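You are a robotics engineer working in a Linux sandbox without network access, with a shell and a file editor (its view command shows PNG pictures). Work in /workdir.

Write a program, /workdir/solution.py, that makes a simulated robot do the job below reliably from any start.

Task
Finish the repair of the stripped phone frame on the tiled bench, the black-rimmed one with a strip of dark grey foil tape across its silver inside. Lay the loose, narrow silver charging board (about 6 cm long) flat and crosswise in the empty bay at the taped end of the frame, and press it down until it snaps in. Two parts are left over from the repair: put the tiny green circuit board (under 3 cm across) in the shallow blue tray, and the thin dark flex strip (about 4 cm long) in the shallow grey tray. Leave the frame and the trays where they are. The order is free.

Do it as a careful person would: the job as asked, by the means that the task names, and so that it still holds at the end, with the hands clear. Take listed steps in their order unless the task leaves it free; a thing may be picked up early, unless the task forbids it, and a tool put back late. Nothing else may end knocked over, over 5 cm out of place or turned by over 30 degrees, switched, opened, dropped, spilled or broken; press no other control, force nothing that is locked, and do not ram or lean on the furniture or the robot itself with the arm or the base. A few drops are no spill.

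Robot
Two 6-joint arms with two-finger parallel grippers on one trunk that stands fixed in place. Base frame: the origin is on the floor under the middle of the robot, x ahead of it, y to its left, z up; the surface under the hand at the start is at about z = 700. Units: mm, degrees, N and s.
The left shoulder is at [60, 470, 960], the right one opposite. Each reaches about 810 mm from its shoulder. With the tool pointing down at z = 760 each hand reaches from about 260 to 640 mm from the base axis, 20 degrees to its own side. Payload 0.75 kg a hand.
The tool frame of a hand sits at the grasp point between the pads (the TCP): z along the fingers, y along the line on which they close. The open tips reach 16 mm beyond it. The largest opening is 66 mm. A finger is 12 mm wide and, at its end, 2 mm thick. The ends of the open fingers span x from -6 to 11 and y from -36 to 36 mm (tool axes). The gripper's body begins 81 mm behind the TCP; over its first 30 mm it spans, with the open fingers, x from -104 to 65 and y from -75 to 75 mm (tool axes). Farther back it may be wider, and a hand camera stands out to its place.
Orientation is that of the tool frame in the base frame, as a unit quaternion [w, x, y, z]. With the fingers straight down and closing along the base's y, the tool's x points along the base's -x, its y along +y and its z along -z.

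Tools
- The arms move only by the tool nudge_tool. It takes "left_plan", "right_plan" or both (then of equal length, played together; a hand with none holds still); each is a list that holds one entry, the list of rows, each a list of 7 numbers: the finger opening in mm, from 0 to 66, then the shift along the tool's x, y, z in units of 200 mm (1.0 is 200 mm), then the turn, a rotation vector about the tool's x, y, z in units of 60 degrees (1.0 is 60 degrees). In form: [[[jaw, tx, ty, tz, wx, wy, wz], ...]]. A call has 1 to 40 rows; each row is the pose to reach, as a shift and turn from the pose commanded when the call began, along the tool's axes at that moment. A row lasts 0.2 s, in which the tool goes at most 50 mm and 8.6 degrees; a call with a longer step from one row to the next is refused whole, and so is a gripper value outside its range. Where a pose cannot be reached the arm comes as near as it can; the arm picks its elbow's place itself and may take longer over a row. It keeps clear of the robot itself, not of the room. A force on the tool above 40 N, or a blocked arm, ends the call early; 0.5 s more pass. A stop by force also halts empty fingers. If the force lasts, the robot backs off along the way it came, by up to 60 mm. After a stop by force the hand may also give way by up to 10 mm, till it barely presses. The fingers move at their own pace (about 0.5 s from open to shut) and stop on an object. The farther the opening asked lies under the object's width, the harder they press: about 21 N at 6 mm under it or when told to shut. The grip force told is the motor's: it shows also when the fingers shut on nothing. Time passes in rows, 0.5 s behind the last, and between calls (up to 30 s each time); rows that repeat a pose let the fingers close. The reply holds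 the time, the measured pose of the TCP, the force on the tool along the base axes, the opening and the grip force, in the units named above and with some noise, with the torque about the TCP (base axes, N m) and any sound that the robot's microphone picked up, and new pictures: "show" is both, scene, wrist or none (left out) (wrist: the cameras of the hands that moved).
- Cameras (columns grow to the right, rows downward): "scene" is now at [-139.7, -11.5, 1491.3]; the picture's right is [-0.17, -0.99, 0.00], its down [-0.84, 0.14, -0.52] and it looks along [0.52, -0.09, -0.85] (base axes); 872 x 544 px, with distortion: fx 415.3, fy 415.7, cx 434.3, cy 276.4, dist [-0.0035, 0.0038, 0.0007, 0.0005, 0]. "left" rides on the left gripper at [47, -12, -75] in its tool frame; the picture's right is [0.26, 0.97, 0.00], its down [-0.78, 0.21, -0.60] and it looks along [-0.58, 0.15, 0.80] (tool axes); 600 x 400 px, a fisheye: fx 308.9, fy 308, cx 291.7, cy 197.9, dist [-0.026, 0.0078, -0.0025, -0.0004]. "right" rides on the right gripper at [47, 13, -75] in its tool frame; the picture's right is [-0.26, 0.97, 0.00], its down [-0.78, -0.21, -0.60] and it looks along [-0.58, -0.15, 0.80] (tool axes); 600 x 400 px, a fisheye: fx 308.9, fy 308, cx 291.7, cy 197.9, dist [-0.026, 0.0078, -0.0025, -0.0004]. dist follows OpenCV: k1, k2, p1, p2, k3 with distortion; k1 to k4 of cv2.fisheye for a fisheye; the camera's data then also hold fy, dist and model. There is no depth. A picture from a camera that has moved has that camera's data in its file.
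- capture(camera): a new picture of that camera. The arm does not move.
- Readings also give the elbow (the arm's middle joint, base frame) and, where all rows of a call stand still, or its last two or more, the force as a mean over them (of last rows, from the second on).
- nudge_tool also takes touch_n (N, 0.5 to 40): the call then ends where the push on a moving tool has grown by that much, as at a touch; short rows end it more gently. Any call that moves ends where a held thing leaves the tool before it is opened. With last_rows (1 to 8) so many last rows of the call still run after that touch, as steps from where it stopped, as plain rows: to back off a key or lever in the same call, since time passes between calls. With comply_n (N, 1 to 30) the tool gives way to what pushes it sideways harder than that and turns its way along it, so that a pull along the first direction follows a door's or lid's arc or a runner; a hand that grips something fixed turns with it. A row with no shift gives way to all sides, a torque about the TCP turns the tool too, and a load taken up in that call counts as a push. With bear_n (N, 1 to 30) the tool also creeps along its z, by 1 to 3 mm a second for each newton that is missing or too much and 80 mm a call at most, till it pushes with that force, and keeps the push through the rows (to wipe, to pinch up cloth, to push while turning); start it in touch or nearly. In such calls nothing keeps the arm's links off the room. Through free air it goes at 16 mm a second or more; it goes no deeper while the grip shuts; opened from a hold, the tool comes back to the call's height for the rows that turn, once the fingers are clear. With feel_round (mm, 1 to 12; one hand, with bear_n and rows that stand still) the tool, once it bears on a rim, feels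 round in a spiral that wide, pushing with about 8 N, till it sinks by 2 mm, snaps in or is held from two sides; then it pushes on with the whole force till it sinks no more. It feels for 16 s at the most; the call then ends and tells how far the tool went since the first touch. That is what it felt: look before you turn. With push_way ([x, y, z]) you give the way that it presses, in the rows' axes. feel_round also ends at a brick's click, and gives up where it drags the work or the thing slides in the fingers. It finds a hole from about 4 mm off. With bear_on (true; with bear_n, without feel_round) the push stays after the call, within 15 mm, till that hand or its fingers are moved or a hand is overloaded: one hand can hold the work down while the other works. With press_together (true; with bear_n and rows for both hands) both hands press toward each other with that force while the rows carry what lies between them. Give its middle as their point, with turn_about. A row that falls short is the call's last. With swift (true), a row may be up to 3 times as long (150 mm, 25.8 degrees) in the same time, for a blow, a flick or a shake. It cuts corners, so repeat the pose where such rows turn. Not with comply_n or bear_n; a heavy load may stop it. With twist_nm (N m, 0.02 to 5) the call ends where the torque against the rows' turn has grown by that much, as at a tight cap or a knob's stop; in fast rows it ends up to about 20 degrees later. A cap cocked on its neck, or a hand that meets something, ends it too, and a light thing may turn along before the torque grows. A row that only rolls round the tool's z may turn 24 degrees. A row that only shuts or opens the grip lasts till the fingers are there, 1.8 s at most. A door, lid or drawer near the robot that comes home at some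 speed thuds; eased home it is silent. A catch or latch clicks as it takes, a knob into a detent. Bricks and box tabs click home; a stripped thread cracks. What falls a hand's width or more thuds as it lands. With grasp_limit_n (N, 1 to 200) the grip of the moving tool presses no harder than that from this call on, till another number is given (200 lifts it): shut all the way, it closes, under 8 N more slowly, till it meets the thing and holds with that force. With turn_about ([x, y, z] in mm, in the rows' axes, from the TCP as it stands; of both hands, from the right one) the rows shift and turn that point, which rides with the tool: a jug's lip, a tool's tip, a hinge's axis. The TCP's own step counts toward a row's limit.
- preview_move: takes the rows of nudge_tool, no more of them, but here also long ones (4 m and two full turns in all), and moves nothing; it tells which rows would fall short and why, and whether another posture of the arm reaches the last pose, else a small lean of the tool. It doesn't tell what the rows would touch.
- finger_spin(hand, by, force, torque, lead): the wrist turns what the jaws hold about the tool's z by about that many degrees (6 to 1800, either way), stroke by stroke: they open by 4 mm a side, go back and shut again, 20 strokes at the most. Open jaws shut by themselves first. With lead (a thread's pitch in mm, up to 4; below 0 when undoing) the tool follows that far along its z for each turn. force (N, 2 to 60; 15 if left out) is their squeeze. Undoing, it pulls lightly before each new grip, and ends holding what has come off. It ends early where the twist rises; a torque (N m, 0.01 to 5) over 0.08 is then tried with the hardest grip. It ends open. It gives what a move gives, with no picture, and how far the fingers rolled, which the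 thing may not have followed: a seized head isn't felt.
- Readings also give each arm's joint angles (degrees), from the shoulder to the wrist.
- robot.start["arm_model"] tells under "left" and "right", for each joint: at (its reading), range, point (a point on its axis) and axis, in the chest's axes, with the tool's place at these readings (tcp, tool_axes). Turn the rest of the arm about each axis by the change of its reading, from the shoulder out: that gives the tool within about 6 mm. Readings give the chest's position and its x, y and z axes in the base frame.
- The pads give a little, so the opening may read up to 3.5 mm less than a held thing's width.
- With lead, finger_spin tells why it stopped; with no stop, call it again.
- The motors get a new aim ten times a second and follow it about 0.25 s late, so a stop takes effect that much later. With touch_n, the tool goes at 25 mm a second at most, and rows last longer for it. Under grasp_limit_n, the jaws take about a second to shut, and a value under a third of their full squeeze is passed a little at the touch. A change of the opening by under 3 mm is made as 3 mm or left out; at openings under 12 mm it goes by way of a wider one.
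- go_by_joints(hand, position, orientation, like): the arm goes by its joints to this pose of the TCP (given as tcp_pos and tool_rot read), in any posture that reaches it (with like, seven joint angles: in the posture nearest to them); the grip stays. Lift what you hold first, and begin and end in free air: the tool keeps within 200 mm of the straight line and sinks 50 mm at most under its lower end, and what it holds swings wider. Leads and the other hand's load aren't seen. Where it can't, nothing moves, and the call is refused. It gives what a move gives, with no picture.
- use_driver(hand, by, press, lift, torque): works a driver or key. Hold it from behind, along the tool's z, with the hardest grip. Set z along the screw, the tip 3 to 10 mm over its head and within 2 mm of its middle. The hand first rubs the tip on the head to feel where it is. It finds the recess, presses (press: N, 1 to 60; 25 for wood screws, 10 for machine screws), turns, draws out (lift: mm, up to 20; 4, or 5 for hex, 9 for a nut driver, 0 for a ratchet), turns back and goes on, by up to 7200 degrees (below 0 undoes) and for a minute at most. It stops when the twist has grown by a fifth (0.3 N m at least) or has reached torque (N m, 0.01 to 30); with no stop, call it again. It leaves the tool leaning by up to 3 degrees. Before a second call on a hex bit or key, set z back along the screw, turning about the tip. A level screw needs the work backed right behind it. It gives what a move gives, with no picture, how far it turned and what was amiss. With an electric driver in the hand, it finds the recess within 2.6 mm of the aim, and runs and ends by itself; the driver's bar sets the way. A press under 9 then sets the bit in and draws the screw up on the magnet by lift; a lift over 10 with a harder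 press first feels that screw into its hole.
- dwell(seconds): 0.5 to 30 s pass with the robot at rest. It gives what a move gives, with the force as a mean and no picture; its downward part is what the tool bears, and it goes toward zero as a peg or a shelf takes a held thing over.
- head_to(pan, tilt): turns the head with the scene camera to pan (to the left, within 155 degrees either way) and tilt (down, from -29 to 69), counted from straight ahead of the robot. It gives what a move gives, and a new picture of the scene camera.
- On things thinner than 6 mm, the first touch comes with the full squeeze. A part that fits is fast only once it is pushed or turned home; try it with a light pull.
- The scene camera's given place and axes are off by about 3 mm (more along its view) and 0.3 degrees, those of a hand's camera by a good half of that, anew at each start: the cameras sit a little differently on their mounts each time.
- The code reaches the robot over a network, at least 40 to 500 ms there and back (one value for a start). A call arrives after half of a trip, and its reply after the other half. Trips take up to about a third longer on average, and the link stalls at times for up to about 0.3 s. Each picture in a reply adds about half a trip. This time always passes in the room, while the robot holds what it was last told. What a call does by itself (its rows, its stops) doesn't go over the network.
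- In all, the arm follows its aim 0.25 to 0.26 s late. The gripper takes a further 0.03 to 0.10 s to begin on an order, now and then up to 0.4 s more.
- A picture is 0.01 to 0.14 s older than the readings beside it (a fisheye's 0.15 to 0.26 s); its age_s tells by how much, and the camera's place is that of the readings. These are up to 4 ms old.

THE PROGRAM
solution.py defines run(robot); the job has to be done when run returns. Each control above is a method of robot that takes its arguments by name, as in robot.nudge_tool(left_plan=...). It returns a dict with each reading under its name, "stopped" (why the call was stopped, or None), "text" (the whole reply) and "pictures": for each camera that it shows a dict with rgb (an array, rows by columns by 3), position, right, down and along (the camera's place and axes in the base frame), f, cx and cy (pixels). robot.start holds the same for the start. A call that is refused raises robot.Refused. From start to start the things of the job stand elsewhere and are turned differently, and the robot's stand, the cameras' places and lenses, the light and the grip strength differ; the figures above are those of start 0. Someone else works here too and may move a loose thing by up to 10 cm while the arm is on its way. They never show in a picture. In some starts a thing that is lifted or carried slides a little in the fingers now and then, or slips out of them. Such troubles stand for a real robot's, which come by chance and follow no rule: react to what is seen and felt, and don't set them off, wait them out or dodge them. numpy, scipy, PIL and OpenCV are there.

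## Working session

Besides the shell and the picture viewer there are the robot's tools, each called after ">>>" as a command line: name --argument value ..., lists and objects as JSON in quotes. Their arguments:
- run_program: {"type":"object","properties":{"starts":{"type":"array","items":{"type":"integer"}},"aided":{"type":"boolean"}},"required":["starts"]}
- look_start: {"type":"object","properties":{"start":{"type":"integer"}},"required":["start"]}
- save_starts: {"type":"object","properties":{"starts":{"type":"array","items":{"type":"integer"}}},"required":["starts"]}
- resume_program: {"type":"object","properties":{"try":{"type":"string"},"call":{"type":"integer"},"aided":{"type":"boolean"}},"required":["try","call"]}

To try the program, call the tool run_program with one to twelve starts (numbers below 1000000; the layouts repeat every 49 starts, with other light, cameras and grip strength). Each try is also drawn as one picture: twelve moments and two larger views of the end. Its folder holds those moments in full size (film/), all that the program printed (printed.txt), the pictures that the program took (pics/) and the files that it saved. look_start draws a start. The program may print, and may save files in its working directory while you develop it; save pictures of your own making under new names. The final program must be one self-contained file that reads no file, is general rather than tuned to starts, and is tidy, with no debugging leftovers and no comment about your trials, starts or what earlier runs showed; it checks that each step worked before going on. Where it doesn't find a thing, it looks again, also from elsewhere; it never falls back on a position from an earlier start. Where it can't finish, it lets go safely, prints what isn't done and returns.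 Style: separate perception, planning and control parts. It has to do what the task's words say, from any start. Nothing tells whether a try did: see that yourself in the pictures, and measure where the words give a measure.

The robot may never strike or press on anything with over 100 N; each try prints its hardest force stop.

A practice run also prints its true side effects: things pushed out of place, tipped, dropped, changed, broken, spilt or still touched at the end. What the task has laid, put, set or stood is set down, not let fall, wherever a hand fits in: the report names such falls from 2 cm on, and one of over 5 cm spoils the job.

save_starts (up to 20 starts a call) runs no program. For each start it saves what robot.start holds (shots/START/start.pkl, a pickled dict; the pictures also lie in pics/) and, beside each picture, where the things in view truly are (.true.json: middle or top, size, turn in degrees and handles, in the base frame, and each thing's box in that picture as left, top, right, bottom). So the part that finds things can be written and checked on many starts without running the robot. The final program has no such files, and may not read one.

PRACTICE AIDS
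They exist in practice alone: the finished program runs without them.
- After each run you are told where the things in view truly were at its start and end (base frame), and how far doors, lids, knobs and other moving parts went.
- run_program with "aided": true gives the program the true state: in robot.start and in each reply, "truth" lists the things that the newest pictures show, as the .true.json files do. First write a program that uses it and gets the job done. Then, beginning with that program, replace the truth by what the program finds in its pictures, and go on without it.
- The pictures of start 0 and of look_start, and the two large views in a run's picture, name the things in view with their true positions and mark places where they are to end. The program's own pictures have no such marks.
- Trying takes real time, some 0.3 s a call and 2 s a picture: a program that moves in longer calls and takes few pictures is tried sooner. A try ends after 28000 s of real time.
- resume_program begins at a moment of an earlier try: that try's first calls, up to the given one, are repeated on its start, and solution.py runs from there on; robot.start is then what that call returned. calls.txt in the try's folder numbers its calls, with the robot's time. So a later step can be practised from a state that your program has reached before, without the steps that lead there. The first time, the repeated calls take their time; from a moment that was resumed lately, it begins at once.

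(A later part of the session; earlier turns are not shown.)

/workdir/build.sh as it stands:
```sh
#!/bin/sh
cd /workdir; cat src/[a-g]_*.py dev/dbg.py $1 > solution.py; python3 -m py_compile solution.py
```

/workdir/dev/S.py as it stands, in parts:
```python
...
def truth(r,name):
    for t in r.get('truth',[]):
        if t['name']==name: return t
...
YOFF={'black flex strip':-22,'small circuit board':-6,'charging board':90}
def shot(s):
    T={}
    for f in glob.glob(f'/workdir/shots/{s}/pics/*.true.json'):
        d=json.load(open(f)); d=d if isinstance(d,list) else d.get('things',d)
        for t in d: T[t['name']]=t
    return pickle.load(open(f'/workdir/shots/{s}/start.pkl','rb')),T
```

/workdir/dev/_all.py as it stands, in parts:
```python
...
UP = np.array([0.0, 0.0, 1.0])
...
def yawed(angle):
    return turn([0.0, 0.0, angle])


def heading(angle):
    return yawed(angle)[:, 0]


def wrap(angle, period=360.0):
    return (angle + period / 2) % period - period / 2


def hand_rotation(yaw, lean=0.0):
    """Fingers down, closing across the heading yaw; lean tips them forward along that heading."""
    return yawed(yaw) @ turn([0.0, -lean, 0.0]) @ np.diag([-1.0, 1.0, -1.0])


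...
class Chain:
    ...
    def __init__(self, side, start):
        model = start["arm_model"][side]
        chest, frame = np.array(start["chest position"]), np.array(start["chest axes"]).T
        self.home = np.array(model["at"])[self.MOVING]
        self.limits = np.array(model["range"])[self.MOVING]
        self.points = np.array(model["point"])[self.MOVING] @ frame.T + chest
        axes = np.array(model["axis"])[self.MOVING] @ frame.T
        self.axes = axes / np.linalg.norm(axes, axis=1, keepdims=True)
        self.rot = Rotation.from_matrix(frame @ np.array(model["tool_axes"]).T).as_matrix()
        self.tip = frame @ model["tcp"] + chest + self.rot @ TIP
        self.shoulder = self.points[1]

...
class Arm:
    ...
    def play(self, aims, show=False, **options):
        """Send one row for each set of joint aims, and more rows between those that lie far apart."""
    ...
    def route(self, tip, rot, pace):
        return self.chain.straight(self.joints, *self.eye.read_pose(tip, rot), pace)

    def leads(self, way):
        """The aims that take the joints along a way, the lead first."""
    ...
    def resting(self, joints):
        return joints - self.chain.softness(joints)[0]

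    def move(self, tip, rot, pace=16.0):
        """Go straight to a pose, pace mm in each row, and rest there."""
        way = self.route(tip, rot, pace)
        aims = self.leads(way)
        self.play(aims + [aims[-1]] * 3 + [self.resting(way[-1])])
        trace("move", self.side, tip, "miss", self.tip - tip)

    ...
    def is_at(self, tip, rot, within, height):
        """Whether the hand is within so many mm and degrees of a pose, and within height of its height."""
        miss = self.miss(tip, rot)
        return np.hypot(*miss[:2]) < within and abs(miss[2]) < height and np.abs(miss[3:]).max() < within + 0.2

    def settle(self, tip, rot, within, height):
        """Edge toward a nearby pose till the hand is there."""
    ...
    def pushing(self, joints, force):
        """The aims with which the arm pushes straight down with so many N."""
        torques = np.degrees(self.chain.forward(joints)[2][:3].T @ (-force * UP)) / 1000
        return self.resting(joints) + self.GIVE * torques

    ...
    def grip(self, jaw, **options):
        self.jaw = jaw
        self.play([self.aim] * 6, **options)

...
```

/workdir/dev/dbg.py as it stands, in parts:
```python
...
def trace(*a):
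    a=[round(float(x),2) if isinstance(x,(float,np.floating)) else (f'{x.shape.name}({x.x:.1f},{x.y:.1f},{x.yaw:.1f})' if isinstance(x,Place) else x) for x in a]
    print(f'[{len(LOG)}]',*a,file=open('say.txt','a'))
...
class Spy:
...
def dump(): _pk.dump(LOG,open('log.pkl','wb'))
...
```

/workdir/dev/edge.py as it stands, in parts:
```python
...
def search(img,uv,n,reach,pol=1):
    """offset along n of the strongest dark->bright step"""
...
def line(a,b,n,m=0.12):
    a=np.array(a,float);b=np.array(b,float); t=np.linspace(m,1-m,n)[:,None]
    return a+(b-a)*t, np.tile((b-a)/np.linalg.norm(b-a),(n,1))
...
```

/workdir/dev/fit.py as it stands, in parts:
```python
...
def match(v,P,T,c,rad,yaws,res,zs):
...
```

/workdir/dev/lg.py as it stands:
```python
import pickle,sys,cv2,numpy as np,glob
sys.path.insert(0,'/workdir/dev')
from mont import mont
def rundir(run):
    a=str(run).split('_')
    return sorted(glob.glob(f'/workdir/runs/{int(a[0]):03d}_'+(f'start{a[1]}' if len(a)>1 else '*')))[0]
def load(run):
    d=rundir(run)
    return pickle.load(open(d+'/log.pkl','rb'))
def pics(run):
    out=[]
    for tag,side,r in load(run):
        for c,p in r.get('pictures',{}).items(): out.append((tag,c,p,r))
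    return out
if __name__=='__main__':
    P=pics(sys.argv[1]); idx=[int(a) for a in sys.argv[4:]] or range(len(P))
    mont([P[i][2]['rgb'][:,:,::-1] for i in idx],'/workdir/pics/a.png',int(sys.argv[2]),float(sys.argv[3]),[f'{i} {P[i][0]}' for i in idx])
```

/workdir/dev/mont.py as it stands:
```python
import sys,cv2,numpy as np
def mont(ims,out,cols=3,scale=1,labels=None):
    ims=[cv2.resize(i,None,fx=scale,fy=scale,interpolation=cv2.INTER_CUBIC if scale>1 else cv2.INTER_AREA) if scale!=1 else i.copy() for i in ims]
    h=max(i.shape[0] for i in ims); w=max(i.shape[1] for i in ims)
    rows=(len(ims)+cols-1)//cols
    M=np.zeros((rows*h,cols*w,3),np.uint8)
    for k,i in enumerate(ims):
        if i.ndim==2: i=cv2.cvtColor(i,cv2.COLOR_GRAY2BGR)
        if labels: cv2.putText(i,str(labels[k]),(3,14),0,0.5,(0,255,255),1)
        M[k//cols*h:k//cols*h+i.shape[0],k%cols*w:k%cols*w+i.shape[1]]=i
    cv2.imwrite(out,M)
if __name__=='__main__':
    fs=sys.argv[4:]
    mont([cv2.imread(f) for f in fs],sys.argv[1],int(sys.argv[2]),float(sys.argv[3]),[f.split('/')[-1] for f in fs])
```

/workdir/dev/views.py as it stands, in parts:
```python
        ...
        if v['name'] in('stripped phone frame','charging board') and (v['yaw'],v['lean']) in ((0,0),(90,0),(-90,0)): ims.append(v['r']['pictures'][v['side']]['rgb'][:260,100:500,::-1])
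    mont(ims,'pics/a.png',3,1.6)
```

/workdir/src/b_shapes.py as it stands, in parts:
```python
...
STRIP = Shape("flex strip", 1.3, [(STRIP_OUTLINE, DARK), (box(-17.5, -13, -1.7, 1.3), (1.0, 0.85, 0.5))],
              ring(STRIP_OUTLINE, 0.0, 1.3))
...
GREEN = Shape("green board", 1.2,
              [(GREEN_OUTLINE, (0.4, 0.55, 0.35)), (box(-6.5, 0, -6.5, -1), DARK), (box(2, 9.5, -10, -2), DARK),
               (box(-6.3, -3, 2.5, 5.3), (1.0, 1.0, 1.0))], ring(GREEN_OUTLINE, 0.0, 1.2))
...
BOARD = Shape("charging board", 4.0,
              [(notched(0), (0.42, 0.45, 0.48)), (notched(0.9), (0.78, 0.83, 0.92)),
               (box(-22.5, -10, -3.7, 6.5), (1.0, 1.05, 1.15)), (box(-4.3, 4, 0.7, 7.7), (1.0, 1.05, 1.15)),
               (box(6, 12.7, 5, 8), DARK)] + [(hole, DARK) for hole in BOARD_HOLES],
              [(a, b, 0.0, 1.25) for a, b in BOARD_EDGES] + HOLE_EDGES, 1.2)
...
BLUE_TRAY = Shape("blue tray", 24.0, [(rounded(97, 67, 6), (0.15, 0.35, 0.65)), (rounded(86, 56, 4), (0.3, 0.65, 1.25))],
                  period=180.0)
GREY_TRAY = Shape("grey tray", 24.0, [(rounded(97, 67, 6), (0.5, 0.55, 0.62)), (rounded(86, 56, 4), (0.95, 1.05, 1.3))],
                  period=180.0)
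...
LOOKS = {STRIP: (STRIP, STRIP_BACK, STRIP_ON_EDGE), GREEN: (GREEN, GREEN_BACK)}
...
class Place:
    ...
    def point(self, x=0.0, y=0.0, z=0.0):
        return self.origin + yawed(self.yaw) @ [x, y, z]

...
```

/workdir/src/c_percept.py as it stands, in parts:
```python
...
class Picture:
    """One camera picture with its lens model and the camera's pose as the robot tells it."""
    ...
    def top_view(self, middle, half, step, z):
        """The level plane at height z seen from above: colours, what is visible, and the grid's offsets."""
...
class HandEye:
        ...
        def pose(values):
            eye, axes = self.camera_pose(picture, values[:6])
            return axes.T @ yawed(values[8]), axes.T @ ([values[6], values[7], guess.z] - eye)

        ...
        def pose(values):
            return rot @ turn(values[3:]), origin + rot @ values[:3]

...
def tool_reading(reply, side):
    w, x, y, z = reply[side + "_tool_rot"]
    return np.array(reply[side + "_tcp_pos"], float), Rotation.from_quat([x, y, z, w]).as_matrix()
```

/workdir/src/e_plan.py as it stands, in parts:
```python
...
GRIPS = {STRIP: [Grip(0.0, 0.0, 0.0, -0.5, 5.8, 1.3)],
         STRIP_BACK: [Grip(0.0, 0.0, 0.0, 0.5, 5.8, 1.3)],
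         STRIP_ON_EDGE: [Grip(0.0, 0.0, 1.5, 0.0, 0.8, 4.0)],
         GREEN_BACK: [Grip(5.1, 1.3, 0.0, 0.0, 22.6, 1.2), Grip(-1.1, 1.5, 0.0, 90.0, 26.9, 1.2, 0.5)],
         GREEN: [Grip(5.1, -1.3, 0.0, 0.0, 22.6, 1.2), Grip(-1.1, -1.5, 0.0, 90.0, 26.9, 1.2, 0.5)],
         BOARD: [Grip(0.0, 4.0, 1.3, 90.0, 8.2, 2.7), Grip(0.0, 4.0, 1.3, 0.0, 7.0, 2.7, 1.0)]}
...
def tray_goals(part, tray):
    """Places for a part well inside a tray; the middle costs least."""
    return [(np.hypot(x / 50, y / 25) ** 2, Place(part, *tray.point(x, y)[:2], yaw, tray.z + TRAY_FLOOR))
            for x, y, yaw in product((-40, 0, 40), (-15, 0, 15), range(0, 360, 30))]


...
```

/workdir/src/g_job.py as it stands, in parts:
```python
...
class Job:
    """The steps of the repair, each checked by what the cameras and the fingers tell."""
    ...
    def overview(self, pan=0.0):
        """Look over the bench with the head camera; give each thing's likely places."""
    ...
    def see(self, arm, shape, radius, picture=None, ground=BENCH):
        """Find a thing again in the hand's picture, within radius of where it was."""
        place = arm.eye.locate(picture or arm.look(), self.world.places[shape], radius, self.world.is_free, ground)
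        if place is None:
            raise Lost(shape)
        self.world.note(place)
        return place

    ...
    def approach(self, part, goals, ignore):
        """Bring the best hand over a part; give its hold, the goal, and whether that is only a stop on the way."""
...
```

```bash
cd /workdir && grep "locate\|TRIAL\|STOP\|PLAN" runs/018_start6/say.txt | cut -c1-130; python3 - <<'E'
import sys; sys.path.insert(0,'/workdir/dev')
from S import *
L=load(18)
for i,(n,kw,r) in enumerate(L):
    t=truth(r,'black flex strip')
    if t and r.get('pictures'): print(i,t['centre'],t['yaw'],t['tilt'],end=' | ')
E
```

```text
[6] PLAN 1.37 False Hold(side='right', grip=Grip(x=0.0, y=0.0, z=0.0, yaw=-0.5, width=5.8, depth=1.3, cost=0.0), flip=0.0, lean=0)
[9] locate 0 flex strip(385.5,-192.9,149.1) seen 1.0 matched 0.86 [3.62 1.22 1.49] [1.27 2.19 2.42]
[12] locate 0 flex strip(380.7,-193.9,149.8) seen 0.77 matched 0.84 [5.06 1.92 1.12] [0.72 1.81 1.46]
[14] locate 0 flex strip(380.5,-193.5,149.9) seen 1.0 matched 0.88 [5.39 2.11 0.89] [0.45 1.47 1.07]
[18] TRIAL flex0 pos2 L9 20 9 0 a=z1.7,y-0.2,r-0.1,f19 stage=empty b=z1.3,y2.8,r0.6,f22 gap=6.2 F=6.0 gap2=4.5 t=([700.0, 701.0], 
[22] locate 0 flex strip(402.3,-205.3,142.0) seen 0.7 matched 0.92 [4.93 2.45 0.88] [0.51 1.39 1.03]
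[24] locate 0 flex strip(400.8,-206.2,141.8) seen 1.0 matched 0.9 [5.27 2.43 0.83] [0.3  1.18 0.96]
[28] TRIAL flex0 lim6 L9 20 9 11 a=z1.1,y0.9,r0.2,f17 stage=empty b=z1.2,y4.6,r0.6,f21 gap=8.0 F=5.5 gap2=0.0 t=([700.0, 701.0], 0
[32] locate 0 flex strip(406.6,-207.8,145.1) seen 0.99 matched 0.7 [4.13 2.73 0.93] [0.58 1.18 0.97]
[32] locate 1 flex strip(400.9,-203.2,143.9) seen 0.9 matched 0.71 [4.93 2.61 0.85] [0.49 1.18 0.97]
[32] locate 1 flex strip(400.9,-203.2,143.9) seen 0.9 matched 0.71 [4.93 2.61 0.85] [0.49 1.18 0.97]
[36] TRIAL flex1 pos2 P8 -10 4 11 a=z5.6,y-2.0,r-0.4,f21 stage=empty b=z5.6,y-1.9,r-0.4,f20 gap=8.2 F=0.0 gap2=3.2 t=([700.0, 701.
[38] PLAN 1.37 False Hold(side='right', grip=Grip(x=0.0, y=0.0, z=0.0, yaw=0.5, width=5.8, depth=1.3, cost=0.0), flip=0.0, lean=0)
[42] locate 1 flex strip(403.1,-208.1,141.4) seen 1.0 matched 0.78 [4.94 2.81 0.78] [0.81 1.16 0.99]
[45] locate 1 flex strip(403.9,-206.2,141.6) seen 0.92 matched 0.76 [3.75 2.92 0.84] [0.65 1.17 1.06]
[45] locate 0 flex strip(405.4,-207.9,142.5) seen 0.92 matched 0.77 [2.33 2.34 0.84] [0.67 1.17 1.05]
[49] STOPPED stopped in row 4 (right hand): the held thing left the tool; the commanded pose is now the measured one
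[50] TRIAL flex0 pos2 P8 -10 9 -11 a=z2.9,y0.3,r0.0,f20 stage=lift b=z2.9,y-0.6,r-0.1,f16 gap=4.5 F=2.9 why=left
[52] PLAN 1.38 False Hold(side='right', grip=Grip(x=0.0, y=0.0, z=0.0, yaw=-0.5, width=5.8, depth=1.3, cost=0.0), flip=0.0, lean=0
[56] locate 0 flex strip(429.4,-228.2,141.5) seen 0.88 matched 0.89 [2.42 2.3  0.87] [0.96 1.16 1.11]
[56] PLAN 1.41 False Hold(side='right', grip=Grip(x=0.0, y=0.0, z=0.0, yaw=-0.5, width=5.8, depth=1.3, cost=0.0), flip=0.0, lean=0
[60] locate 0 flex strip(427.4,-229.6,141.5) seen 1.0 matched 0.88 [2.66 2.19 0.99] [0.64 1.1  1.13]
[63] locate 0 flex strip(427.1,-228.2,141.7) seen 0.65 matched 0.92 [2.54 2.02 0.98] [0.54 1.08 1.14]
[67] STOPPED stopped in row 1 (right hand): the force on the tool passed its limit at 40 N (the readings are from after the stop);
[68] TRIAL flex0 pos4 L3 0 4 0 a=z1.1,y-0.9,r-0.2,f13 stage=close why=force
[72] locate 0 flex strip(448.8,-247.9,137.7) seen 1.0 matched 0.88 [3.5  2.05 0.96] [0.3  0.97 1.1 ]
[74] locate 0 flex strip(447.2,-248.7,137.7) seen 0.46 matched 0.81 [3.48 2.03 0.99] [0.8  1.01 1.13]
[77] STOPPED stopped in row 2 (right hand): the held thing left the tool; the commanded pose is now the measured one
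[78] TRIAL flex0 pos2 L9 10 4 -11 a=z0.8,y0.1,r0.1,f17 stage=close why=left
[82] locate 0 flex strip(471.6,-273.1,134.6) seen 0.73 matched 0.83 [4.08 1.93 0.94] [0.65 0.99 1.1 ]
[84] locate 0 flex strip(469.3,-273.2,134.6) seen 1.0 matched 0.9 [5.08 2.15 1.1 ] [0.43 0.88 1.  ]
[88] STOPPED stopped in row 5 (right hand): the held thing left the tool; the commanded pose is now the measured one
[89] TRIAL flex0 lim6 L3 20 9 0 a=z1.7,y-0.6,r-0.2,f12 stage=lift b=z1.5,y0.2,r-0.3,f13 gap=5.2 F=3.9 why=left
[91] PLAN 8.27 False Hold(side='right', grip=Grip(x=0.0, y=0.0, z=0.0, yaw=-0.5, width=5.8, depth=1.3, cost=0.0), flip=180.0, lean
[96] locate 0 flex strip(490.0,-284.9,133.4) seen 1.0 matched 0.73 [2.97 1.53 2.44] [0.84 0.92 0.94]
[96] locate 0 flex strip(490.0,-284.9,133.4) seen 1.0 matched 0.73 [2.97 1.53 2.44] [0.84 0.92 0.94]
[96] locate 0 flex strip(490.0,-284.9,133.4) seen 1.0 matched 0.73 [2.97 1.53 2.44] [0.84 0.92 0.94]
0 [385.0, -192.0, 701.0] 169.0 0 | 5 [385.0, -192.0, 701.0] 169.0 0 | 8 [385.0, -192.0, 701.0] 169.0 0 | 11 [385.0, -192.0, 701.0] 169.0 0 | 13 [385.0, -192.0, 701.0] 169.0 0 | 21 [405.0, -206.0, 701.0] 161.0 0 | 23 [405.0, -206.0, 701.0] 161.0 0 | 31 [402.0, -212.0, 701.0] 164.0 0 | 41 [403.0, -211.0, 701.0] 162.0 0 | 44 [403.0, -211.0, 701.0] 162.0 0 | 55 [427.0, -230.0, 701.0] 161.0 0 | 59 [427.0, -230.0, 701.0] 161.0 0 | 62 [427.0, -230.0, 701.0] 161.0 0 | 71 [450.0, -249.0, 701.0] 157.0 0 | 73 [450.0, -249.0, 701.0] 157.0 0 | 81 [475.0, -273.0, 701.0] 154.0 0 | 83 [475.0, -273.0, 701.0] 154.0 0 | 95 [484.0, -285.0, 701.0] 153.0 0 | 
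```

```bash
cd /workdir && cat > dev/course.py <<'E'
import sys,re; sys.path.insert(0,'/workdir/dev')
from S import *
run=sys.argv[1]; L=load(run); prev=0
for l in open(rundir(run)+'/say.txt'):
    m=re.match(r'\[(\d+)\] TRIAL (\S+)\s+(.*)',l)
    if not m: continue
    i=int(m[1]); n={'gree':'small circuit board','flex':'black flex strip','char':'charging board'}[m[2][:4]]
    if len(sys.argv)>2 and sys.argv[2] not in m[2]: prev=i; continue
    # closing call: first with grasp_limit
    ks=[k for k in range(prev+1,i) if L[k][1] and 'grasp_limit_n' in L[k][1]]
    prev=i
    if not ks: continue
    k=ks[-1]; t0=truth(L[k-1][2],n)
    if not t0: continue
    side='left' if 'left_plan' in L[k][1] else 'right'
    R=yawed(t0['yaw']-YOFF[n]); c0=np.array(t0['centre']); out=[]
    rot=tool_reading(L[k][2],side)[1]; flip=round(wrap(np.degrees(np.arctan2(-rot[1,0],-rot[0,0]))-t0['yaw']+YOFF[n]))
    for j in range(k,min(i+1,len(L))):
        t=truth(L[j][2],n)
        if t and L[j][0]=='nudge_tool': d=(np.array(t['centre'])-c0)@R; out.append(f"{L[j][2]['time']-L[k-1][2]['time']:.1f}s({d[0]:.0f},{d[1]:.0f},{d[2]:.0f})g{L[j][2][side+'_finger_gap']}")
    res=re.search(r'stage=(\w+)',m[3]); why=re.search(r'why=(\w+)',m[3])
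    print(i,m[2],' '.join(m[3].split()[:5]),'flip',flip,res and res[1],why[1] if why else '',' '.join(out))
E
python3 dev/course.py 18; python3 dev/course.py 14_15; python3 dev/course.py 14_52 | head -40
```

```text
18 flex0 pos2 L9 20 9 0 flip -43 empty  1.6s(3,3,0)g6.2 4.0s(-17,18,0)g4.5 5.2s(-17,18,0)g14.5
28 flex0 lim6 L9 20 9 11 flip -43 empty  7.5s(2,2,0)g8.0 9.9s(3,6,0)g0.0 11.1s(3,6,0)g15.0
36 flex1 pos2 P8 -10 4 11 flip -41 empty  6.2s(0,0,0)g8.2 8.6s(0,0,0)g3.2 9.8s(0,0,0)g15.2
50 flex0 pos2 P8 -10 9 -11 flip -41 lift left 1.6s(-23,21,0)g4.5 3.3s(-23,21,0)g3.0 5.3s(-23,21,0)g15.0
68 flex0 pos4 L3 0 4 0 flip -43 close force 0.8s(-17,17,0)g4.2 2.8s(-22,20,0)g14.5
78 flex0 pos2 L9 10 4 -11 flip -42 close left 1.8s(-25,24,0)g4.0 3.7s(-25,24,0)g14.8
89 flex0 lim6 L3 20 9 0 flip -43 lift left 3.2s(-8,9,0)g5.2 4.9s(-10,11,0)g0.0 6.9s(-10,11,0)g15.0
18 green lim5 8 -1.2 0 z=-0.27 flip 166 lift left 2.9s(3,-1,0)g22.4 5.6s(6,-1,0)g0.0 8.9s(6,-1,0)g32.0
35 green lim5 0 -1.2 12 z=-0.19 flip 167 close force 1.7s(-13,3,0)g14.2 5.0s(-13,3,0)g32.0
45 green lim5 3 -1.2 12 z=0.7 flip 167 lift left 2.6s(1,0,0)g22.3 5.0s(1,0,0)g0.0 8.3s(1,0,0)g32.0
54 green pos1.5 3 -1.2 0 z=0.32 flip 166 close left 2.7s(1,1,0)g20.0 6.0s(2,6,0)g31.7
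63 green pos1.5 0 1.2 0 z=0.29 flip 167 lift left 2.3s(0,0,0)g22.3 3.0s(0,-1,0)g19.7 6.4s(0,-1,0)g31.7
72 green full 8 1.2 0 z=0.26 flip 166 lift left 2.3s(5,1,0)g21.6 4.1s(5,1,0)g0.0 7.4s(5,1,0)g32.0
82 green pos3 0 -1.2 12 z=0.49 flip 167 lift left 2.5s(6,-1,0)g21.9 4.2s(8,-2,0)g18.3 7.3s(8,-2,0)g31.4
92 green pos1.5 8 -1.2 0 z=-0.04 flip 166 lift left 2.3s(0,-2,0)g22.3 4.2s(1,-2,0)g19.7 7.5s(1,-2,0)g31.7
102 green pos3 8 1.2 0 z=-0.4 flip 167 lift force 2.2s(3,1,0)g22.1 3.6s(3,0,0)g17.6 6.9s(3,2,0)g31.6
112 green pos3 0 1.2 0 z=-0.13 flip 167 OK  2.4s(-1,-1,0)g21.6 5.1s(-1,-0,7)g21.4 7.7s(0,-1,0)g21.4 10.4s(0,-1,0)g31.4
122 green full 3 0.0 12 z=0.11 flip 167 OK  2.3s(5,-1,0)g21.6 4.9s(5,-1,7)g21.6 7.6s(4,-1,0)g21.6 9.6s(4,-1,0)g31.6
132 green lim5 3 1.2 0 z=-0.1 flip 167 lift left 2.8s(3,0,0)g22.4 5.3s(4,-1,0)g0.0 8.6s(4,-1,0)g32.0
141 green pos1.5 3 0.0 0 z=-0.21 flip 167 OK  2.3s(-2,-1,0)g22.3 4.9s(-2,-0,8)g22.3 7.6s(-1,1,2)g22.3 9.8s(-1,1,0)g31.4
153 green lim5 8 -1.2 12 z=0.23 flip 167 lift left 2.6s(2,-3,0)g22.3 5.0s(3,-3,0)g0.0 8.3s(3,-3,0)g32.0
162 green pos1.5 0 -1.2 12 z=0.3 flip 168 lift left 2.3s(0,-1,0)g21.9 3.7s(0,0,0)g20.9 7.0s(-1,4,0)g31.9
174 green pos3 8 0.0 12 z=-0.01 flip 167 OK  2.4s(1,0,0)g22.1 5.1s(1,-1,7)g22.1 7.7s(1,-1,0)g22.1 10.1s(1,-1,0)g32.1
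183 green lim5 8 0.0 12 z=-0.1 flip 167 empty  6.8s(0,0,0)g29.7 9.5s(0,0,0)g0.0 12.1s(0,0,0)g0.0 14.3s(0,0,0)g32.0
190 green full 0 0.0 12 z=-0.14 flip 167 OK  2.3s(2,1,0)g21.8 5.0s(-0,1,7)g21.8 7.6s(1,0,1)g21.8 9.9s(1,0,0)g31.8
203 green pos3 3 1.2 0 z=-0.62 flip 167 lift left 2.2s(3,1,0)g22.0 4.0s(2,-1,0)g20.4 7.2s(2,-1,0)g31.4
214 green pos3 0 0.0 12 z=-0.09 flip 167 OK  2.4s(0,0,0)g22.1 5.2s(1,-1,7)g22.1 7.6s(1,-1,1)g22.1 9.8s(1,-1,0)g32.1
224 green full 3 0.0 0 z=-0.39 flip 167 lift left 2.3s(0,0,0)g21.7 4.1s(-1,-4,0)g0.0 7.4s(-1,-4,0)g32.0
235 green pos1.5 0 0.0 12 z=0.02 flip 167 OK  2.5s(2,2,0)g22.3 5.1s(1,0,6)g22.3 7.6s(1,0,0)g22.3 9.8s(1,0,0)g31.4
245 green full 3 1.2 12 z=0.29 flip 168 lift left 2.2s(1,0,0)g21.6 3.9s(1,-1,0)g0.0 7.1s(3,10,0)g31.8
275 flex pos1.5 3 0.0 0 z=1.45 flip -47 OK  2.1s(0,0,0)g5.6 4.7s(2,-0,8)g5.6 7.9s(0,0,0)g5.6 10.4s(0,0,0)g14.6
292 flex pos1.5 3 -1.2 12 z=1.5 flip -47 OK  2.1s(1,0,0)g5.5 4.7s(3,-0,8)g5.6 7.8s(0,0,0)g5.6 9.8s(0,0,0)g14.6
309 flex pos3 3 -1.2 12 z=1.61 flip -47 OK  2.0s(1,2,0)g5.0 4.9s(4,1,7)g5.0 7.7s(0,0,0)g5.0 9.8s(0,0,0)g14.2
326 flex pos1.5 0 1.2 0 z=1.4 flip -48 lift left 2.1s(0,3,0)g5.4 4.1s(0,4,0)g3.2 7.7s(0,4,0)g15.2
335 flex full 8 0.0 0 z=1.17 flip -47 OK  2.4s(1,0,0)g5.0 5.1s(1,0,8)g5.0 7.9s(0,-1,0)g5.0 10.1s(0,-1,0)g14.8
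341 flex full 0 0.0 0 z=1.74 flip -47 close force 1.0s(0,2,0)g4.0 5.1s(1,1,0)g15.0
348 flex pos3 0 0.0 0 z=1.42 flip -47 lift left 2.0s(-1,2,0)g5.2 3.7s(-1,2,0)g3.7 7.5s(-1,2,0)g14.7
356 flex lim5 3 -1.2 0 z=1.69 flip -47 OK  3.1s(-6,6,0)g5.3 5.8s(-6,8,8)g5.3 8.6s(-7,6,0)g5.3 10.7s(-7,6,0)g15.3
366 flex lim5 8 1.2 12 z=1.29 flip -47 empty  6.9s(0,0,0)g10.2 9.8s(0,0,0)g0.0 12.7s(1,0,0)g0.0 15.4s(2,1,0)g15.0
374 flex pos3 8 1.2 12 z=1.29 flip -47 OK  2.2s(0,0,0)g5.3 5.1s(0,0,8)g5.3 7.9s(-1,1,0)g5.3 10.6s(-0,1,0)g15.3
384 flex lim5 0 -1.2 12 z=2.41 flip -47 empty  2.6s(2,2,0)g0.0 5.2s(2,2,0)g0.0 8.5s(2,2,0)g0.0 10.8s(2,2,0)g15.0
395 flex full 8 1.2 12 z=1.57 flip -47 OK  2.3s(-1,2,0)g5.0 5.2s(0,2,8)g5.0 8.0s(-1,3,0)g5.0 10.3s(-1,3,0)g14.8
22 green lim5 0 0.0 12 z=-0.23 flip -14 empty  3.1s(5,-2,0)g20.5 5.5s(5,-1,0)g0.0 7.9s(5,-1,0)g0.0 9.9s(5,-1,0)g32.0
33 green lim5 3 0.0 0 z=-0.32 flip -14 empty  3.6s(27,-7,0)g0.0 6.0s(27,-7,0)g0.0 8.2s(27,-7,0)g0.0 10.2s(27,-7,0)g32.0
43 green pos3 0 0.0 0 z=-0.49 flip -15 lift left 2.2s(3,-1,0)g21.8 3.5s(5,11,0)g20.3 6.1s(5,11,0)g31.3
59 green full 8 1.2 0 z=-0.46 flip -14 empty  2.0s(15,-5,-1)g0.0 4.5s(15,-5,0)g0.0 6.9s(15,-5,0)g0.0 8.9s(15,-5,0)g32.0
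71 green pos3 3 0.0 12 z=-0.2 flip -14 OK  2.1s(3,-1,0)g21.6 4.7s(3,-1,0)g20.2 7.1s(3,-1,0)g20.2 9.1s(3,-1,0)g32.1
81 green full 0 1.2 0 z=-0.17 flip -14 empty  2.0s(7,5,0)g0.0 4.4s(7,5,0)g0.0 7.2s(7,5,0)g0.0 9.2s(7,5,0)g32.0
92 green pos3 8 0.0 12 z=-0.34 flip -14 OK  2.0s(5,-1,0)g21.4 4.4s(6,-2,0)g20.0 6.6s(6,-2,0)g20.0 8.6s(6,-2,0)g32.0
103 green pos3 8 0.0 12 z=-0.25 flip -14 OK  1.9s(5,-1,0)g21.1 4.3s(5,-1,0)g19.4 6.6s(5,-1,0)g19.4 8.6s(5,-1,0)g31.5
111 green pos1.5 8 -1.2 12 z=-0.08 flip -13 close left 2.0s(3,-0,0)g21.1 4.8s(3,-0,0)g30.9
121 green full 8 1.2 12 z=-0.5 flip -14 empty  2.1s(6,-2,0)g0.0 4.6s(6,-3,0)g0.0 7.1s(6,-3,0)g0.0 9.0s(6,-3,0)g32.0
140 green lim5 8 1.2 0 z=-0.29 flip -14 empty  6.6s(-1,-3,0)g24.1 9.0s(17,-9,0)g0.0 11.4s(17,-9,0)g0.0 13.4s(17,-9,0)g32.0
150 green pos1.5 0 -1.2 12 z=0.07 flip -15 close left 1.9s(1,1,0)g19.8 4.7s(-0,-5,0)g31.5
163 green full 8 -1.2 12 z=-0.03 flip -14 lift left 2.0s(-1,1,0)g21.4 3.3s(-1,1,0)g0.0 6.1s(-1,1,0)g32.0
172 green full 3 0.0 12 z=-0.23 flip -15 lift left 2.0s(1,-1,0)g21.4 3.5s(2,-1,0)g0.0 6.4s(2,-1,0)g32.0
182 green pos1.5 3 1.2 12 z=-0.34 flip -14 lift left 2.2s(1,-1,0)g22.0 3.6s(4,-1,0)g19.9 6.4s(4,-1,0)g31.9
199 green pos1.5 3 1.2 0 z=5.46 flip -14 OK  2.0s(0,0,0)g21.1 4.4s(0,0,0)g21.1 8.8s(0,0,0)g21.1 10.7s(0,0,0)g32.0
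216 green pos1.5 0 0.0 0 z=12.79 flip -14 OK  2.1s(0,0,0)g21.3 4.5s(0,0,0)g21.3 9.5s(0,0,0)g21.3 11.3s(0,0,0)g31.3
233 green full 3 -1.2 12 z=12.9 flip -14 empty  2.0s(0,0,0)g0.0 4.4s(0,0,0)g0.0 9.4s(0,0,0)g0.0 11.4s(0,0,0)g32.0
250 green lim5 3 1.2 0 z=12.91 flip -14 empty  3.6s(0,0,0)g0.0 6.0s(0,0,0)g0.0 11.1s(0,0,0)g0.0 13.1s(0,0,0)g32.0
267 green pos3 0 -1.2 12 z=13.32 flip -14 OK  2.3s(0,0,0)g20.0 4.9s(0,0,0)g20.0 10.2s(0,0,0)g20.0 12.1s(0,0,0)g32.0
284 green lim5 8 -1.2 0 z=11.34 flip -14 empty  3.6s(0,0,0)g0.0 6.0s(0,0,0)g0.0 11.0s(0,0,0)g0.0 13.0s(0,0,0)g32.0
301 green lim5 0 -1.2 0 z=13.05 flip -14 empty  3.6s(0,0,0)g0.0 6.0s(0,0,0)g0.0 11.2s(0,0,0)g0.0 13.3s(0,0,0)g32.0
320 flex full 3 -1.2 12 z=1.76 flip 137 lift left 2.0s(0,0,0)g4.5 3.8s(0,0,0)g0.0 6.6s(0,0,0)g15.0
332 flex full 8 -1.2 0 z=1.04 flip 137 OK  2.0s(-3,1,2)g4.7 4.4s(-4,1,10)g4.7 7.0s(-2,1,2)g4.7 9.0s(-2,1,0)g14.7
341 flex pos3 0 1.2 12 z=1.83 flip 137 close force 1.3s(-6,6,0)g0.7 4.2s(-6,6,0)g14.4
353 flex pos1.5 8 -1.2 0 z=1.15 flip 137 close left 1.5s(-20,19,0)g3.2 4.3s(-20,19,0)g13.3
363 flex pos1.5 3 0.0 0 z=1.22 flip 137 close left 1.5s(-15,14,0)g5.1 4.4s(-15,14,0)g14.8
380 flex lim5 8 1.2 12 z=1.58 flip 138 lift force 6.6s(2,1,0)g9.6 7.8s(3,2,0)g4.0 10.7s(3,2,0)g15.0
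387 flex pos3 0 0.0 12 z=1.3 flip 137 OK  1.8s(-13,13,1)g3.6 4.2s(-13,13,0)g3.6 6.8s(-13,13,4)g3.6 8.8s(-10,16,0)g14.6
399 flex pos1.5 3 1.2 0 z=1.28 flip 138 lift left 1.8s(-5,7,0)g5.5 3.6s(-9,11,0)g3.8 6.4s(-9,11,0)g14.8
410 flex lim5 3 1.2 0 z=1.4 flip 138 empty  6.6s(1,1,0)g10.3 9.0s(2,2,0)g0.0 11.6s(2,1,0)g0.0 13.6s(4,4,0)g15.0
421 flex lim5 0 -1.2 12 z=1.59 flip 137 close force 1.2s(-1,-1,0)g6.0 4.4s(-5,-5,0)g14.8
432 flex pos3 0 0.0 0 z=0.88 flip 137 lift left 1.8s(-10,7,0)g4.9 3.2s(-21,17,0)g3.2 6.0s(-21,17,0)g14.3
```

```bash
cd /workdir && sed -i "s/R=yawed(t0\['yaw'\]-YOFF\[n\])/R=yawed(t0['yaw']+YOFF[n])/; s/-t0\['yaw'\]+YOFF\[n\]))/-t0['yaw']-YOFF[n]))/" dev/course.py && cat > dev/e9.py <<'E'
def run(robot):
    robot=Spy(robot)
    try: main(robot)
    finally: dump()
TNAME={STRIP:'black flex strip',GREEN:'small circuit board',BOARD:'charging board'}
YO={STRIP:-22,GREEN:-6}
def drag(J,A,part,to):
    pl=J.world.places[part]; A.jaw=0.0; rot=hand_rotation(np.degrees(np.arctan2(-A.rot[1,0],-A.rot[0,0])))
    A.move(pl.point(0,0,8),rot,4.0); pl=J.see(A,part,10); A.settle(pl.point(0,0,5),rot,0.7,2.5)
    way=A.route(pl.point(0,0,-1),rot,2.0); aims=A.leads(way); A.play(aims+[aims[-1]]*2)
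    t0=truth(A.reply,TNAME[part]); a=A.tip
    way=A.route(np.r_[to[:2],697.0],rot,3.0); aims=[x+A.pushing(j,5)-A.resting(j) for x,j in zip(A.leads(way),way)]; A.play(aims+[aims[-1]]*2)
    t1=truth(A.reply,TNAME[part]); trace('TR drag',A.tip-a,np.array(t1['centre'])-t0['centre'],t1['yaw']-t0['yaw'],A.force)
    J.world.note(replace(pl,x=A.tip[0],y=A.tip[1])); A.move(A.tip+8*UP,rot,3.0)
def main(robot):
    J=Job(robot); J.overview(); rng=np.random.default_rng(5)
    for part,tray,n,xs in ((STRIP,GREY_TRAY,16,[-19.5,-12]),(GREEN,BLUE_TRAY,12,[7.5,9])):
        F=lambda v: rng.permutation(np.resize(np.array(v,object),n))
        hold,goal,_=J.approach(part,tray_goals(part,J.world.places[tray]),()); home=J.world.places[part]
        A=J.arms[hold.side]; w=hold.grip.width+0.4*(part is STRIP)
        tip,rot=hold.pose(J.world.places[part]); A.move(tip+16*UP,rot,8.0)
        for mode,x in zip(F(['press','rest','quick','weak']),F(xs)):
            out={}
            try:
                J.see(A,part,45)
                if np.linalg.norm(home.origin-J.world.places[part].origin)>15: drag(J,A,part,home.origin); A.grip(w+6); J.see(A,part,45)
                h=replace(hold,lean=0,grip=replace(GRIPS[J.world.places[part].shape][0],x=x)); A.jaw=w+6
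                tip,rot=h.pose(J.world.places[part])
                if not A.is_at(tip+6*UP,rot,3,4): A.move(tip+6*UP,rot,3.0); J.see(A,part,8); tip,rot=h.pose(J.world.places[part])
                A.settle(tip+4*UP,rot,0.7,2.5)
                def state(): return f"z{A.tip[2]-tip[2]:.1f},x{(A.tip-tip)@heading(J.world.places[part].yaw):.1f},y{(A.tip-tip)@rot[:,1]:.1f},f{A.force[2]:.0f}"
                way=A.route(tip-2*UP,rot,2.0); aims=A.leads(way)
                push=lambda f: A.pushing(way[-1],f)-A.resting(way[-1])
                A.play(aims+[aims[-1]]*2+[aims[-1]+push(3)]*3)
                if mode in('rest','weak'): A.play([A.resting(A.joints)+push(2)]*2)
                out['a']=state(); out['stage']='close'; t0=truth(A.reply,TNAME[part]); out['c']=''
                def note():
                    t=truth(A.reply,TNAME[part]); d=(np.array(t['centre'])-t0['centre'])@yawed(t0['yaw']+YO[part])
                    out['c']+=f"({d[0]:.0f},{d[2]:.0f},g{A.gap},F{A.reply[A.side+'_finger_force']:.0f})"
                A.jaw=w-(0.9 if mode=='weak' else 2)
                try:
                    if mode=='quick':
                        up=A.leads(A.route(A.tip+7*UP,A.rot,2.0)); A.play([A.aim]*2+up+[up[-1]]*2,grasp_limit_n=200); note()
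                    else:
                        A.play([A.aim],grasp_limit_n=200); note(); out['b']=state()
                        for _ in range(2): A.play([A.aim]); note()
                        out['stage']='lift'; A.move(A.tip+7*UP,A.rot,2.0); note()
                    A.play([A.aim]*10); note()
                except Trouble: note(); raise
                out['stage']='OK' if truth(A.reply,TNAME[part])['centre'][2]>703 else 'empty'
                if out['stage']=='OK': A.move(tip+0.5*UP,rot,2.0)
            except Lost: trace('lost'); break
            except Trouble as e: out['why']='force' if 'force' in str(e) else 'left' if 'left the' in str(e) else str(e)
            trace('TRIAL',part.name[:4]+str(LOOKS[part].index(J.world.places[part].shape)),mode,x,' '.join(f'{k}={v}' for k,v in out.items()))
            try: A.jaw=w+12; A.play([A.resting(A.joints)]*3); A.move(np.r_[A.tip[:2],710],A.rot,3.0)
            except Trouble as e: trace('TR',e)
E
./build.sh dev/e9.py
```

```text
(no output)
```

>>> run_program --starts '[6]' --aided true

```text
start 6: the program ran to its end; ended at 546 s after 293 calls; force stops 0; side effects: none; picture: runs/019_start6/film.png
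truly, at the start (base frame, mm): stripped phone frame middle [425.0, -32.0, 703.0], turned 29.0 degrees; small circuit board middle [306.0, 148.0, 701.0], turned 50.0 degrees; board tray top [500.0, 170.0, 702.0], turned -90.0 degrees; black flex strip middle [385.0, -192.0, 701.0], turned 169.0 degrees; scrap tray top [471.0, -375.0, 702.0], turned -4.0 degrees; grey scrap tray middle [471.0, -375.0, 712.0], turned -4.0 degrees; charging board middle [370.0, 80.0, 702.0], turned -90.0 degrees; foil tape strip middle [400.0, -65.0, 702.0], turned 29.0 degrees; foil tape tail middle [390.0, -47.0, 702.0], turned to -0.2 degrees (shut 0.0, open 100.0); far board catch middle [355.0, -35.0, 703.0], slid to -0.0 (shut 0.0, open 1.0); narrow charger lead tip middle [593.0, -493.0, 703.0], turned 179.0 degrees; foil tape tail middle [382.0, -33.0, 702.0], turned to 0.2 degrees (shut 0.0, open 100.0); blue board tray middle [500.0, 170.0, 712.0], turned -90.0 degrees; wide charger lead tip middle [659.0, -468.0, 703.0], turned 135.0 degrees; gold phone back cover middle [809.0, -268.0, 961.0], turned -147.0 degrees; white charging lead middle [674.0, -532.0, 711.0]
truly, at the end (base frame, mm): stripped phone frame middle [425.0, -32.0, 703.0], turned 29.0 degrees; small circuit board middle [292.0, 158.0, 701.0], turned 161.0 degrees; board tray top [500.0, 170.0, 702.0], turned -90.0 degrees; black flex strip middle [391.0, -195.0, 701.0], turned 169.0 degrees; scrap tray top [471.0, -375.0, 702.0], turned -4.0 degrees; charging board middle [370.0, 80.0, 702.0], turned -90.0 degrees; blue board tray middle [500.0, 170.0, 712.0], turned -90.0 degrees; foil tape tail middle [382.0, -33.0, 702.0], turned to 0.2 degrees (shut 0.0, open 100.0); foil tape tail middle [390.0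, -47.0, 702.0], turned to -0.2 degrees (shut 0.0, open 100.0); foil tape strip middle [400.0, -65.0, 702.0], turned 29.0 degrees; empty red can middle [566.0, 404.0, 768.0], turned -132.0 degrees; grey scrap tray middle [471.0, -375.0, 712.0], turned -4.0 degrees; white backlight panel middle [667.0, 276.0, 713.0], turned -128.0 degrees; small ivory phone shell middle [679.0, 251.0, 709.0], turned -95.0 degrees; black phone back cover middle [709.0, 217.0, 702.0], turned -52.0 degrees; white tablet back cover middle [681.0, 322.0, 707.0], turned -89.0 degrees
truly, parts that move: foil tape tail turns from 0 (shut) to 100 (open) degrees: -0.2 at the start, -0.2 to -0.2 on the way, -0.2 at the end; far board catch slides from 0 (shut) to 1 (open) mm: -0 at the start, -0 to -0 on the way, -0 at the end; foil tape tail turns from 0 (shut) to 100 (open) degrees: 0.2 at the start, 0.2 to 0.2 on the way, 0.2 at the end; near board catch slides from 0 (shut) to 1 (open) mm: -0 at the start, -0 to -0 on the way, -0 at the end
```

```bash
cd /workdir; grep "TRIAL\|TR \|skip\|lost" runs/019_start6/say.txt | cut -c1-220 | sed 's/TRIAL //; s/stage=//'
```

```text
[21] flex0 weak -19.5 a=z1.8,x-0.5,y-0.3,f2 lift c=(-1,0,g6.0,F3)(-1,0,g6.0,F4)(-0,0,g6.0,F4)(-2,0,g4.5,F0) b=z1.8,x-0.5,y-0.5,f1 why=left
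[35] flex0 weak -12 a=z1.5,x-0.2,y-0.3,f4 OK c=(-5,1,g6.0,F2)(-5,1,g6.0,F2)(-5,1,g6.0,F3)(-5,8,g6.0,F2)(-5,8,g6.0,F2) b=z1.5,x-0.3,y-0.5,f1
[40] lost
[64] gree0 rest 9 a=z-0.2,x-1.1,y0.7,f4 empty c=(20,0,g20.5,F0)(20,0,g20.5,F0)(20,0,g20.5,F0)(21,0,g20.5,F0)(21,0,g20.5,F0) b=z0.0,x-1.9,y1.1,f1
[79] TR drag [ -6.52 -11.17  -0.38] [ -7. -12.  -1.] 0.0 [-1.35 12.95 17.75]
[95] gree0 press 7.5 a=z-0.1,x-1.1,y0.2,f17 close c=(25,0,g19.5,F0) why=left
[103] TR drag [-15.59 -16.91  -0.39] [-16. -17.  -1.] 0.0 [-0.43 11.28 18.66]
[119] gree0 weak 9 a=z0.0,x0.3,y0.2,f0 empty c=(28,0,g22.0,F0)(28,0,g22.0,F0)(28,0,g22.0,F0)(28,0,g22.0,F0)(28,0,g22.0,F0) b=z-0.1,x-0.4,y-0.4,f2
[127] TR drag [-10.02 -27.08  -0.31] [-11. -27.  -1.] 0.0 [-2.71 14.86 20.71]
[136] gree0 quick 7.5 a=z-0.3,x1.6,y-0.5,f19 empty c=(23,0,g19.0,F0)(23,0,g19.0,F0)
[145] TR drag [ -4.21 -19.83  -0.3 ] [ -5. -20.  -1.] 1.0 [-2.78 14.42 19.91]
[159] gree0 rest 9 a=z-0.2,x0.7,y-0.5,f2 empty c=(29,0,g19.5,F0)(29,0,g19.5,F0)(29,0,g19.5,F0)(29,0,g19.5,F0)(29,0,g19.5,F0) b=z-0.2,x0.3,y0.0,f1
[167] TR drag [ -3.46 -26.24  -0.36] [ -4. -27.  -1.] 1.0 [-4.31 15.56 20.75]
[179] gree0 rest 7.5 a=z-0.2,x-0.4,y-0.0,f0 empty c=(26,0,g19.5,F0)(26,0,g19.5,F0)(26,0,g19.5,F0)(26,0,g19.5,F0)(26,0,g19.5,F0) b=z-0.2,x0.2,y0.2,f1
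[187] TR drag [  6.84 -26.47  -0.6 ] [  7. -26.  -1.] 0.0 [-7.98 16.06 23.08]
[196] gree0 quick 7.5 a=z-0.1,x-0.4,y0.3,f15 empty c=(21,0,g19.5,F0)(21,0,g19.5,F0)
[204] TR drag [  7.57 -14.77  -0.39] [  7. -14.  -1.] 0.0 [-9.99 15.84 23.43]
[215] gree0 press 9 a=z-0.3,x0.0,y-0.1,f18 empty c=(20,0,g20.0,F0)(20,0,g20.0,F0)(20,0,g20.0,F0)(20,0,g20.0,F0)(20,0,g20.0,F0) b=z-0.2,x-2.9,y0.8,f15
[226] TR drag [ 11.86 -15.32  -0.38] [ 12. -15.  -1.] 0.0 [-11.86  14.43  23.64]
[237] gree0 press 7.5 a=z-0.3,x-3.6,y-1.0,f12 empty c=(18,0,g19.0,F0)(18,0,g19.2,F1)(18,0,g19.5,F1)(19,0,g19.0,F0)(19,0,g19.0,F0) b=z-0.2,x-4.2,y1.7,f13
[246] TR drag [ 12.65 -14.65  -0.38] [ 13. -15.  -1.] 0.0 [-12.96  13.48  23.15]
[257] gree0 quick 9 a=z-0.3,x0.3,y-0.3,f17 empty c=(20,0,g20.5,F0)(20,0,g20.5,F0)
[266] TR drag [ 15.07 -12.11  -0.49] [ 14. -12.  -1.] 0.0 [-13.68  12.22  23.13]
[278] gree0 weak 9 a=z0.1,x-0.7,y-0.3,f1 lift c=(3,0,g22.5,F4)(3,0,g22.5,F4)(3,0,g22.5,F3)(9,0,g21.2,F0) b=z0.1,x-1.4,y-0.2,f1 why=left
[292] gree0 weak 7.5 a=z0.3,x0.4,y1.1,f0 lift c=(4,0,g22.8,F3)(6,0,g22.5,F2)(6,0,g22.5,F2)(7,0,g21.2,F0) b=z0.3,x0.4,y1.1,f-0 why=left
```

```bash
cd /workdir && python3 - <<'E'
import sys; sys.path.insert(0,'/workdir/dev')
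from S import *
ims=[]
for s in (0,4,6,19):
    st,T=shot(s); p=Picture(st['pictures']['scene'])
    c,v,o=p.top_view(np.array([400.,0.]),450,2.0,700.)
    im=np.ascontiguousarray(c.transpose(1,0,2)[::-1,::-1,::-1])
    for x in (150,200,250,300,350):
        r=int((850-x)/2); cv2.line(im,(0,r),(15,r),(0,0,255)); cv2.putText(im,str(x),(17,r+4),0,0.35,(0,0,255))
    ims.append(im[100:])
L=load(19)
for i,(n,kw,r) in enumerate(L):
    if 'left' in (r.get('pictures') or {}) and i>40: ims.append(r['pictures']['left']['rgb'][:,:,::-1])
mont(ims[:4]+[ims[4],ims[-1]],'pics/a.png',3,1.0,['0','4','6','19','h','h'])
print([(k,v) for k,v in st.items() if k not in('pictures','arm_model','text','truth')])
E
```

```text
[('stopped', None), ('time', 0.0), ('left_tcp_pos', [343.1, 86.7, 998.6]), ('left_tool_rot', [-0.005, 0.001, 1.0, 0.006]), ('left_force', [-0.1, 0.3, 0.2]), ('left_moment', [0.0, 0.01, -0.02]), ('left_finger_gap', 66.0), ('left_finger_force', 0.1), ('left_joint angles', [53.5, 24.7, 0.0, 67.1, 0.0, 89.1, 53.4]), ('left_elbow', [166.9, 325.9, 1208.0]), ('right_tcp_pos', [399.9, -253.9, 985.1]), ('right_tool_rot', [-0.004, -0.001, 1.0, -0.002]), ('right_force', [1.0, -0.1, 0.2]), ('right_moment', [0.03, 0.0, -0.04]), ('right_finger_gap', 66.0), ('right_finger_force', 0.0), ('right_joint angles', [32.4, 10.1, 0.0, 91.5, 0.0, 79.1, 32.3]), ('right_elbow', [154.1, -409.9, 1245.0]), ('chest position', [0.1, 0.0, 960.0]), ('chest axes', [[1.0, 0.0, 0.0], [0.0, 1.0, 0.0], [0.0, 0.0, 1.0]]), ('head pan, tilt', [-22.5, 55.3])]
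```

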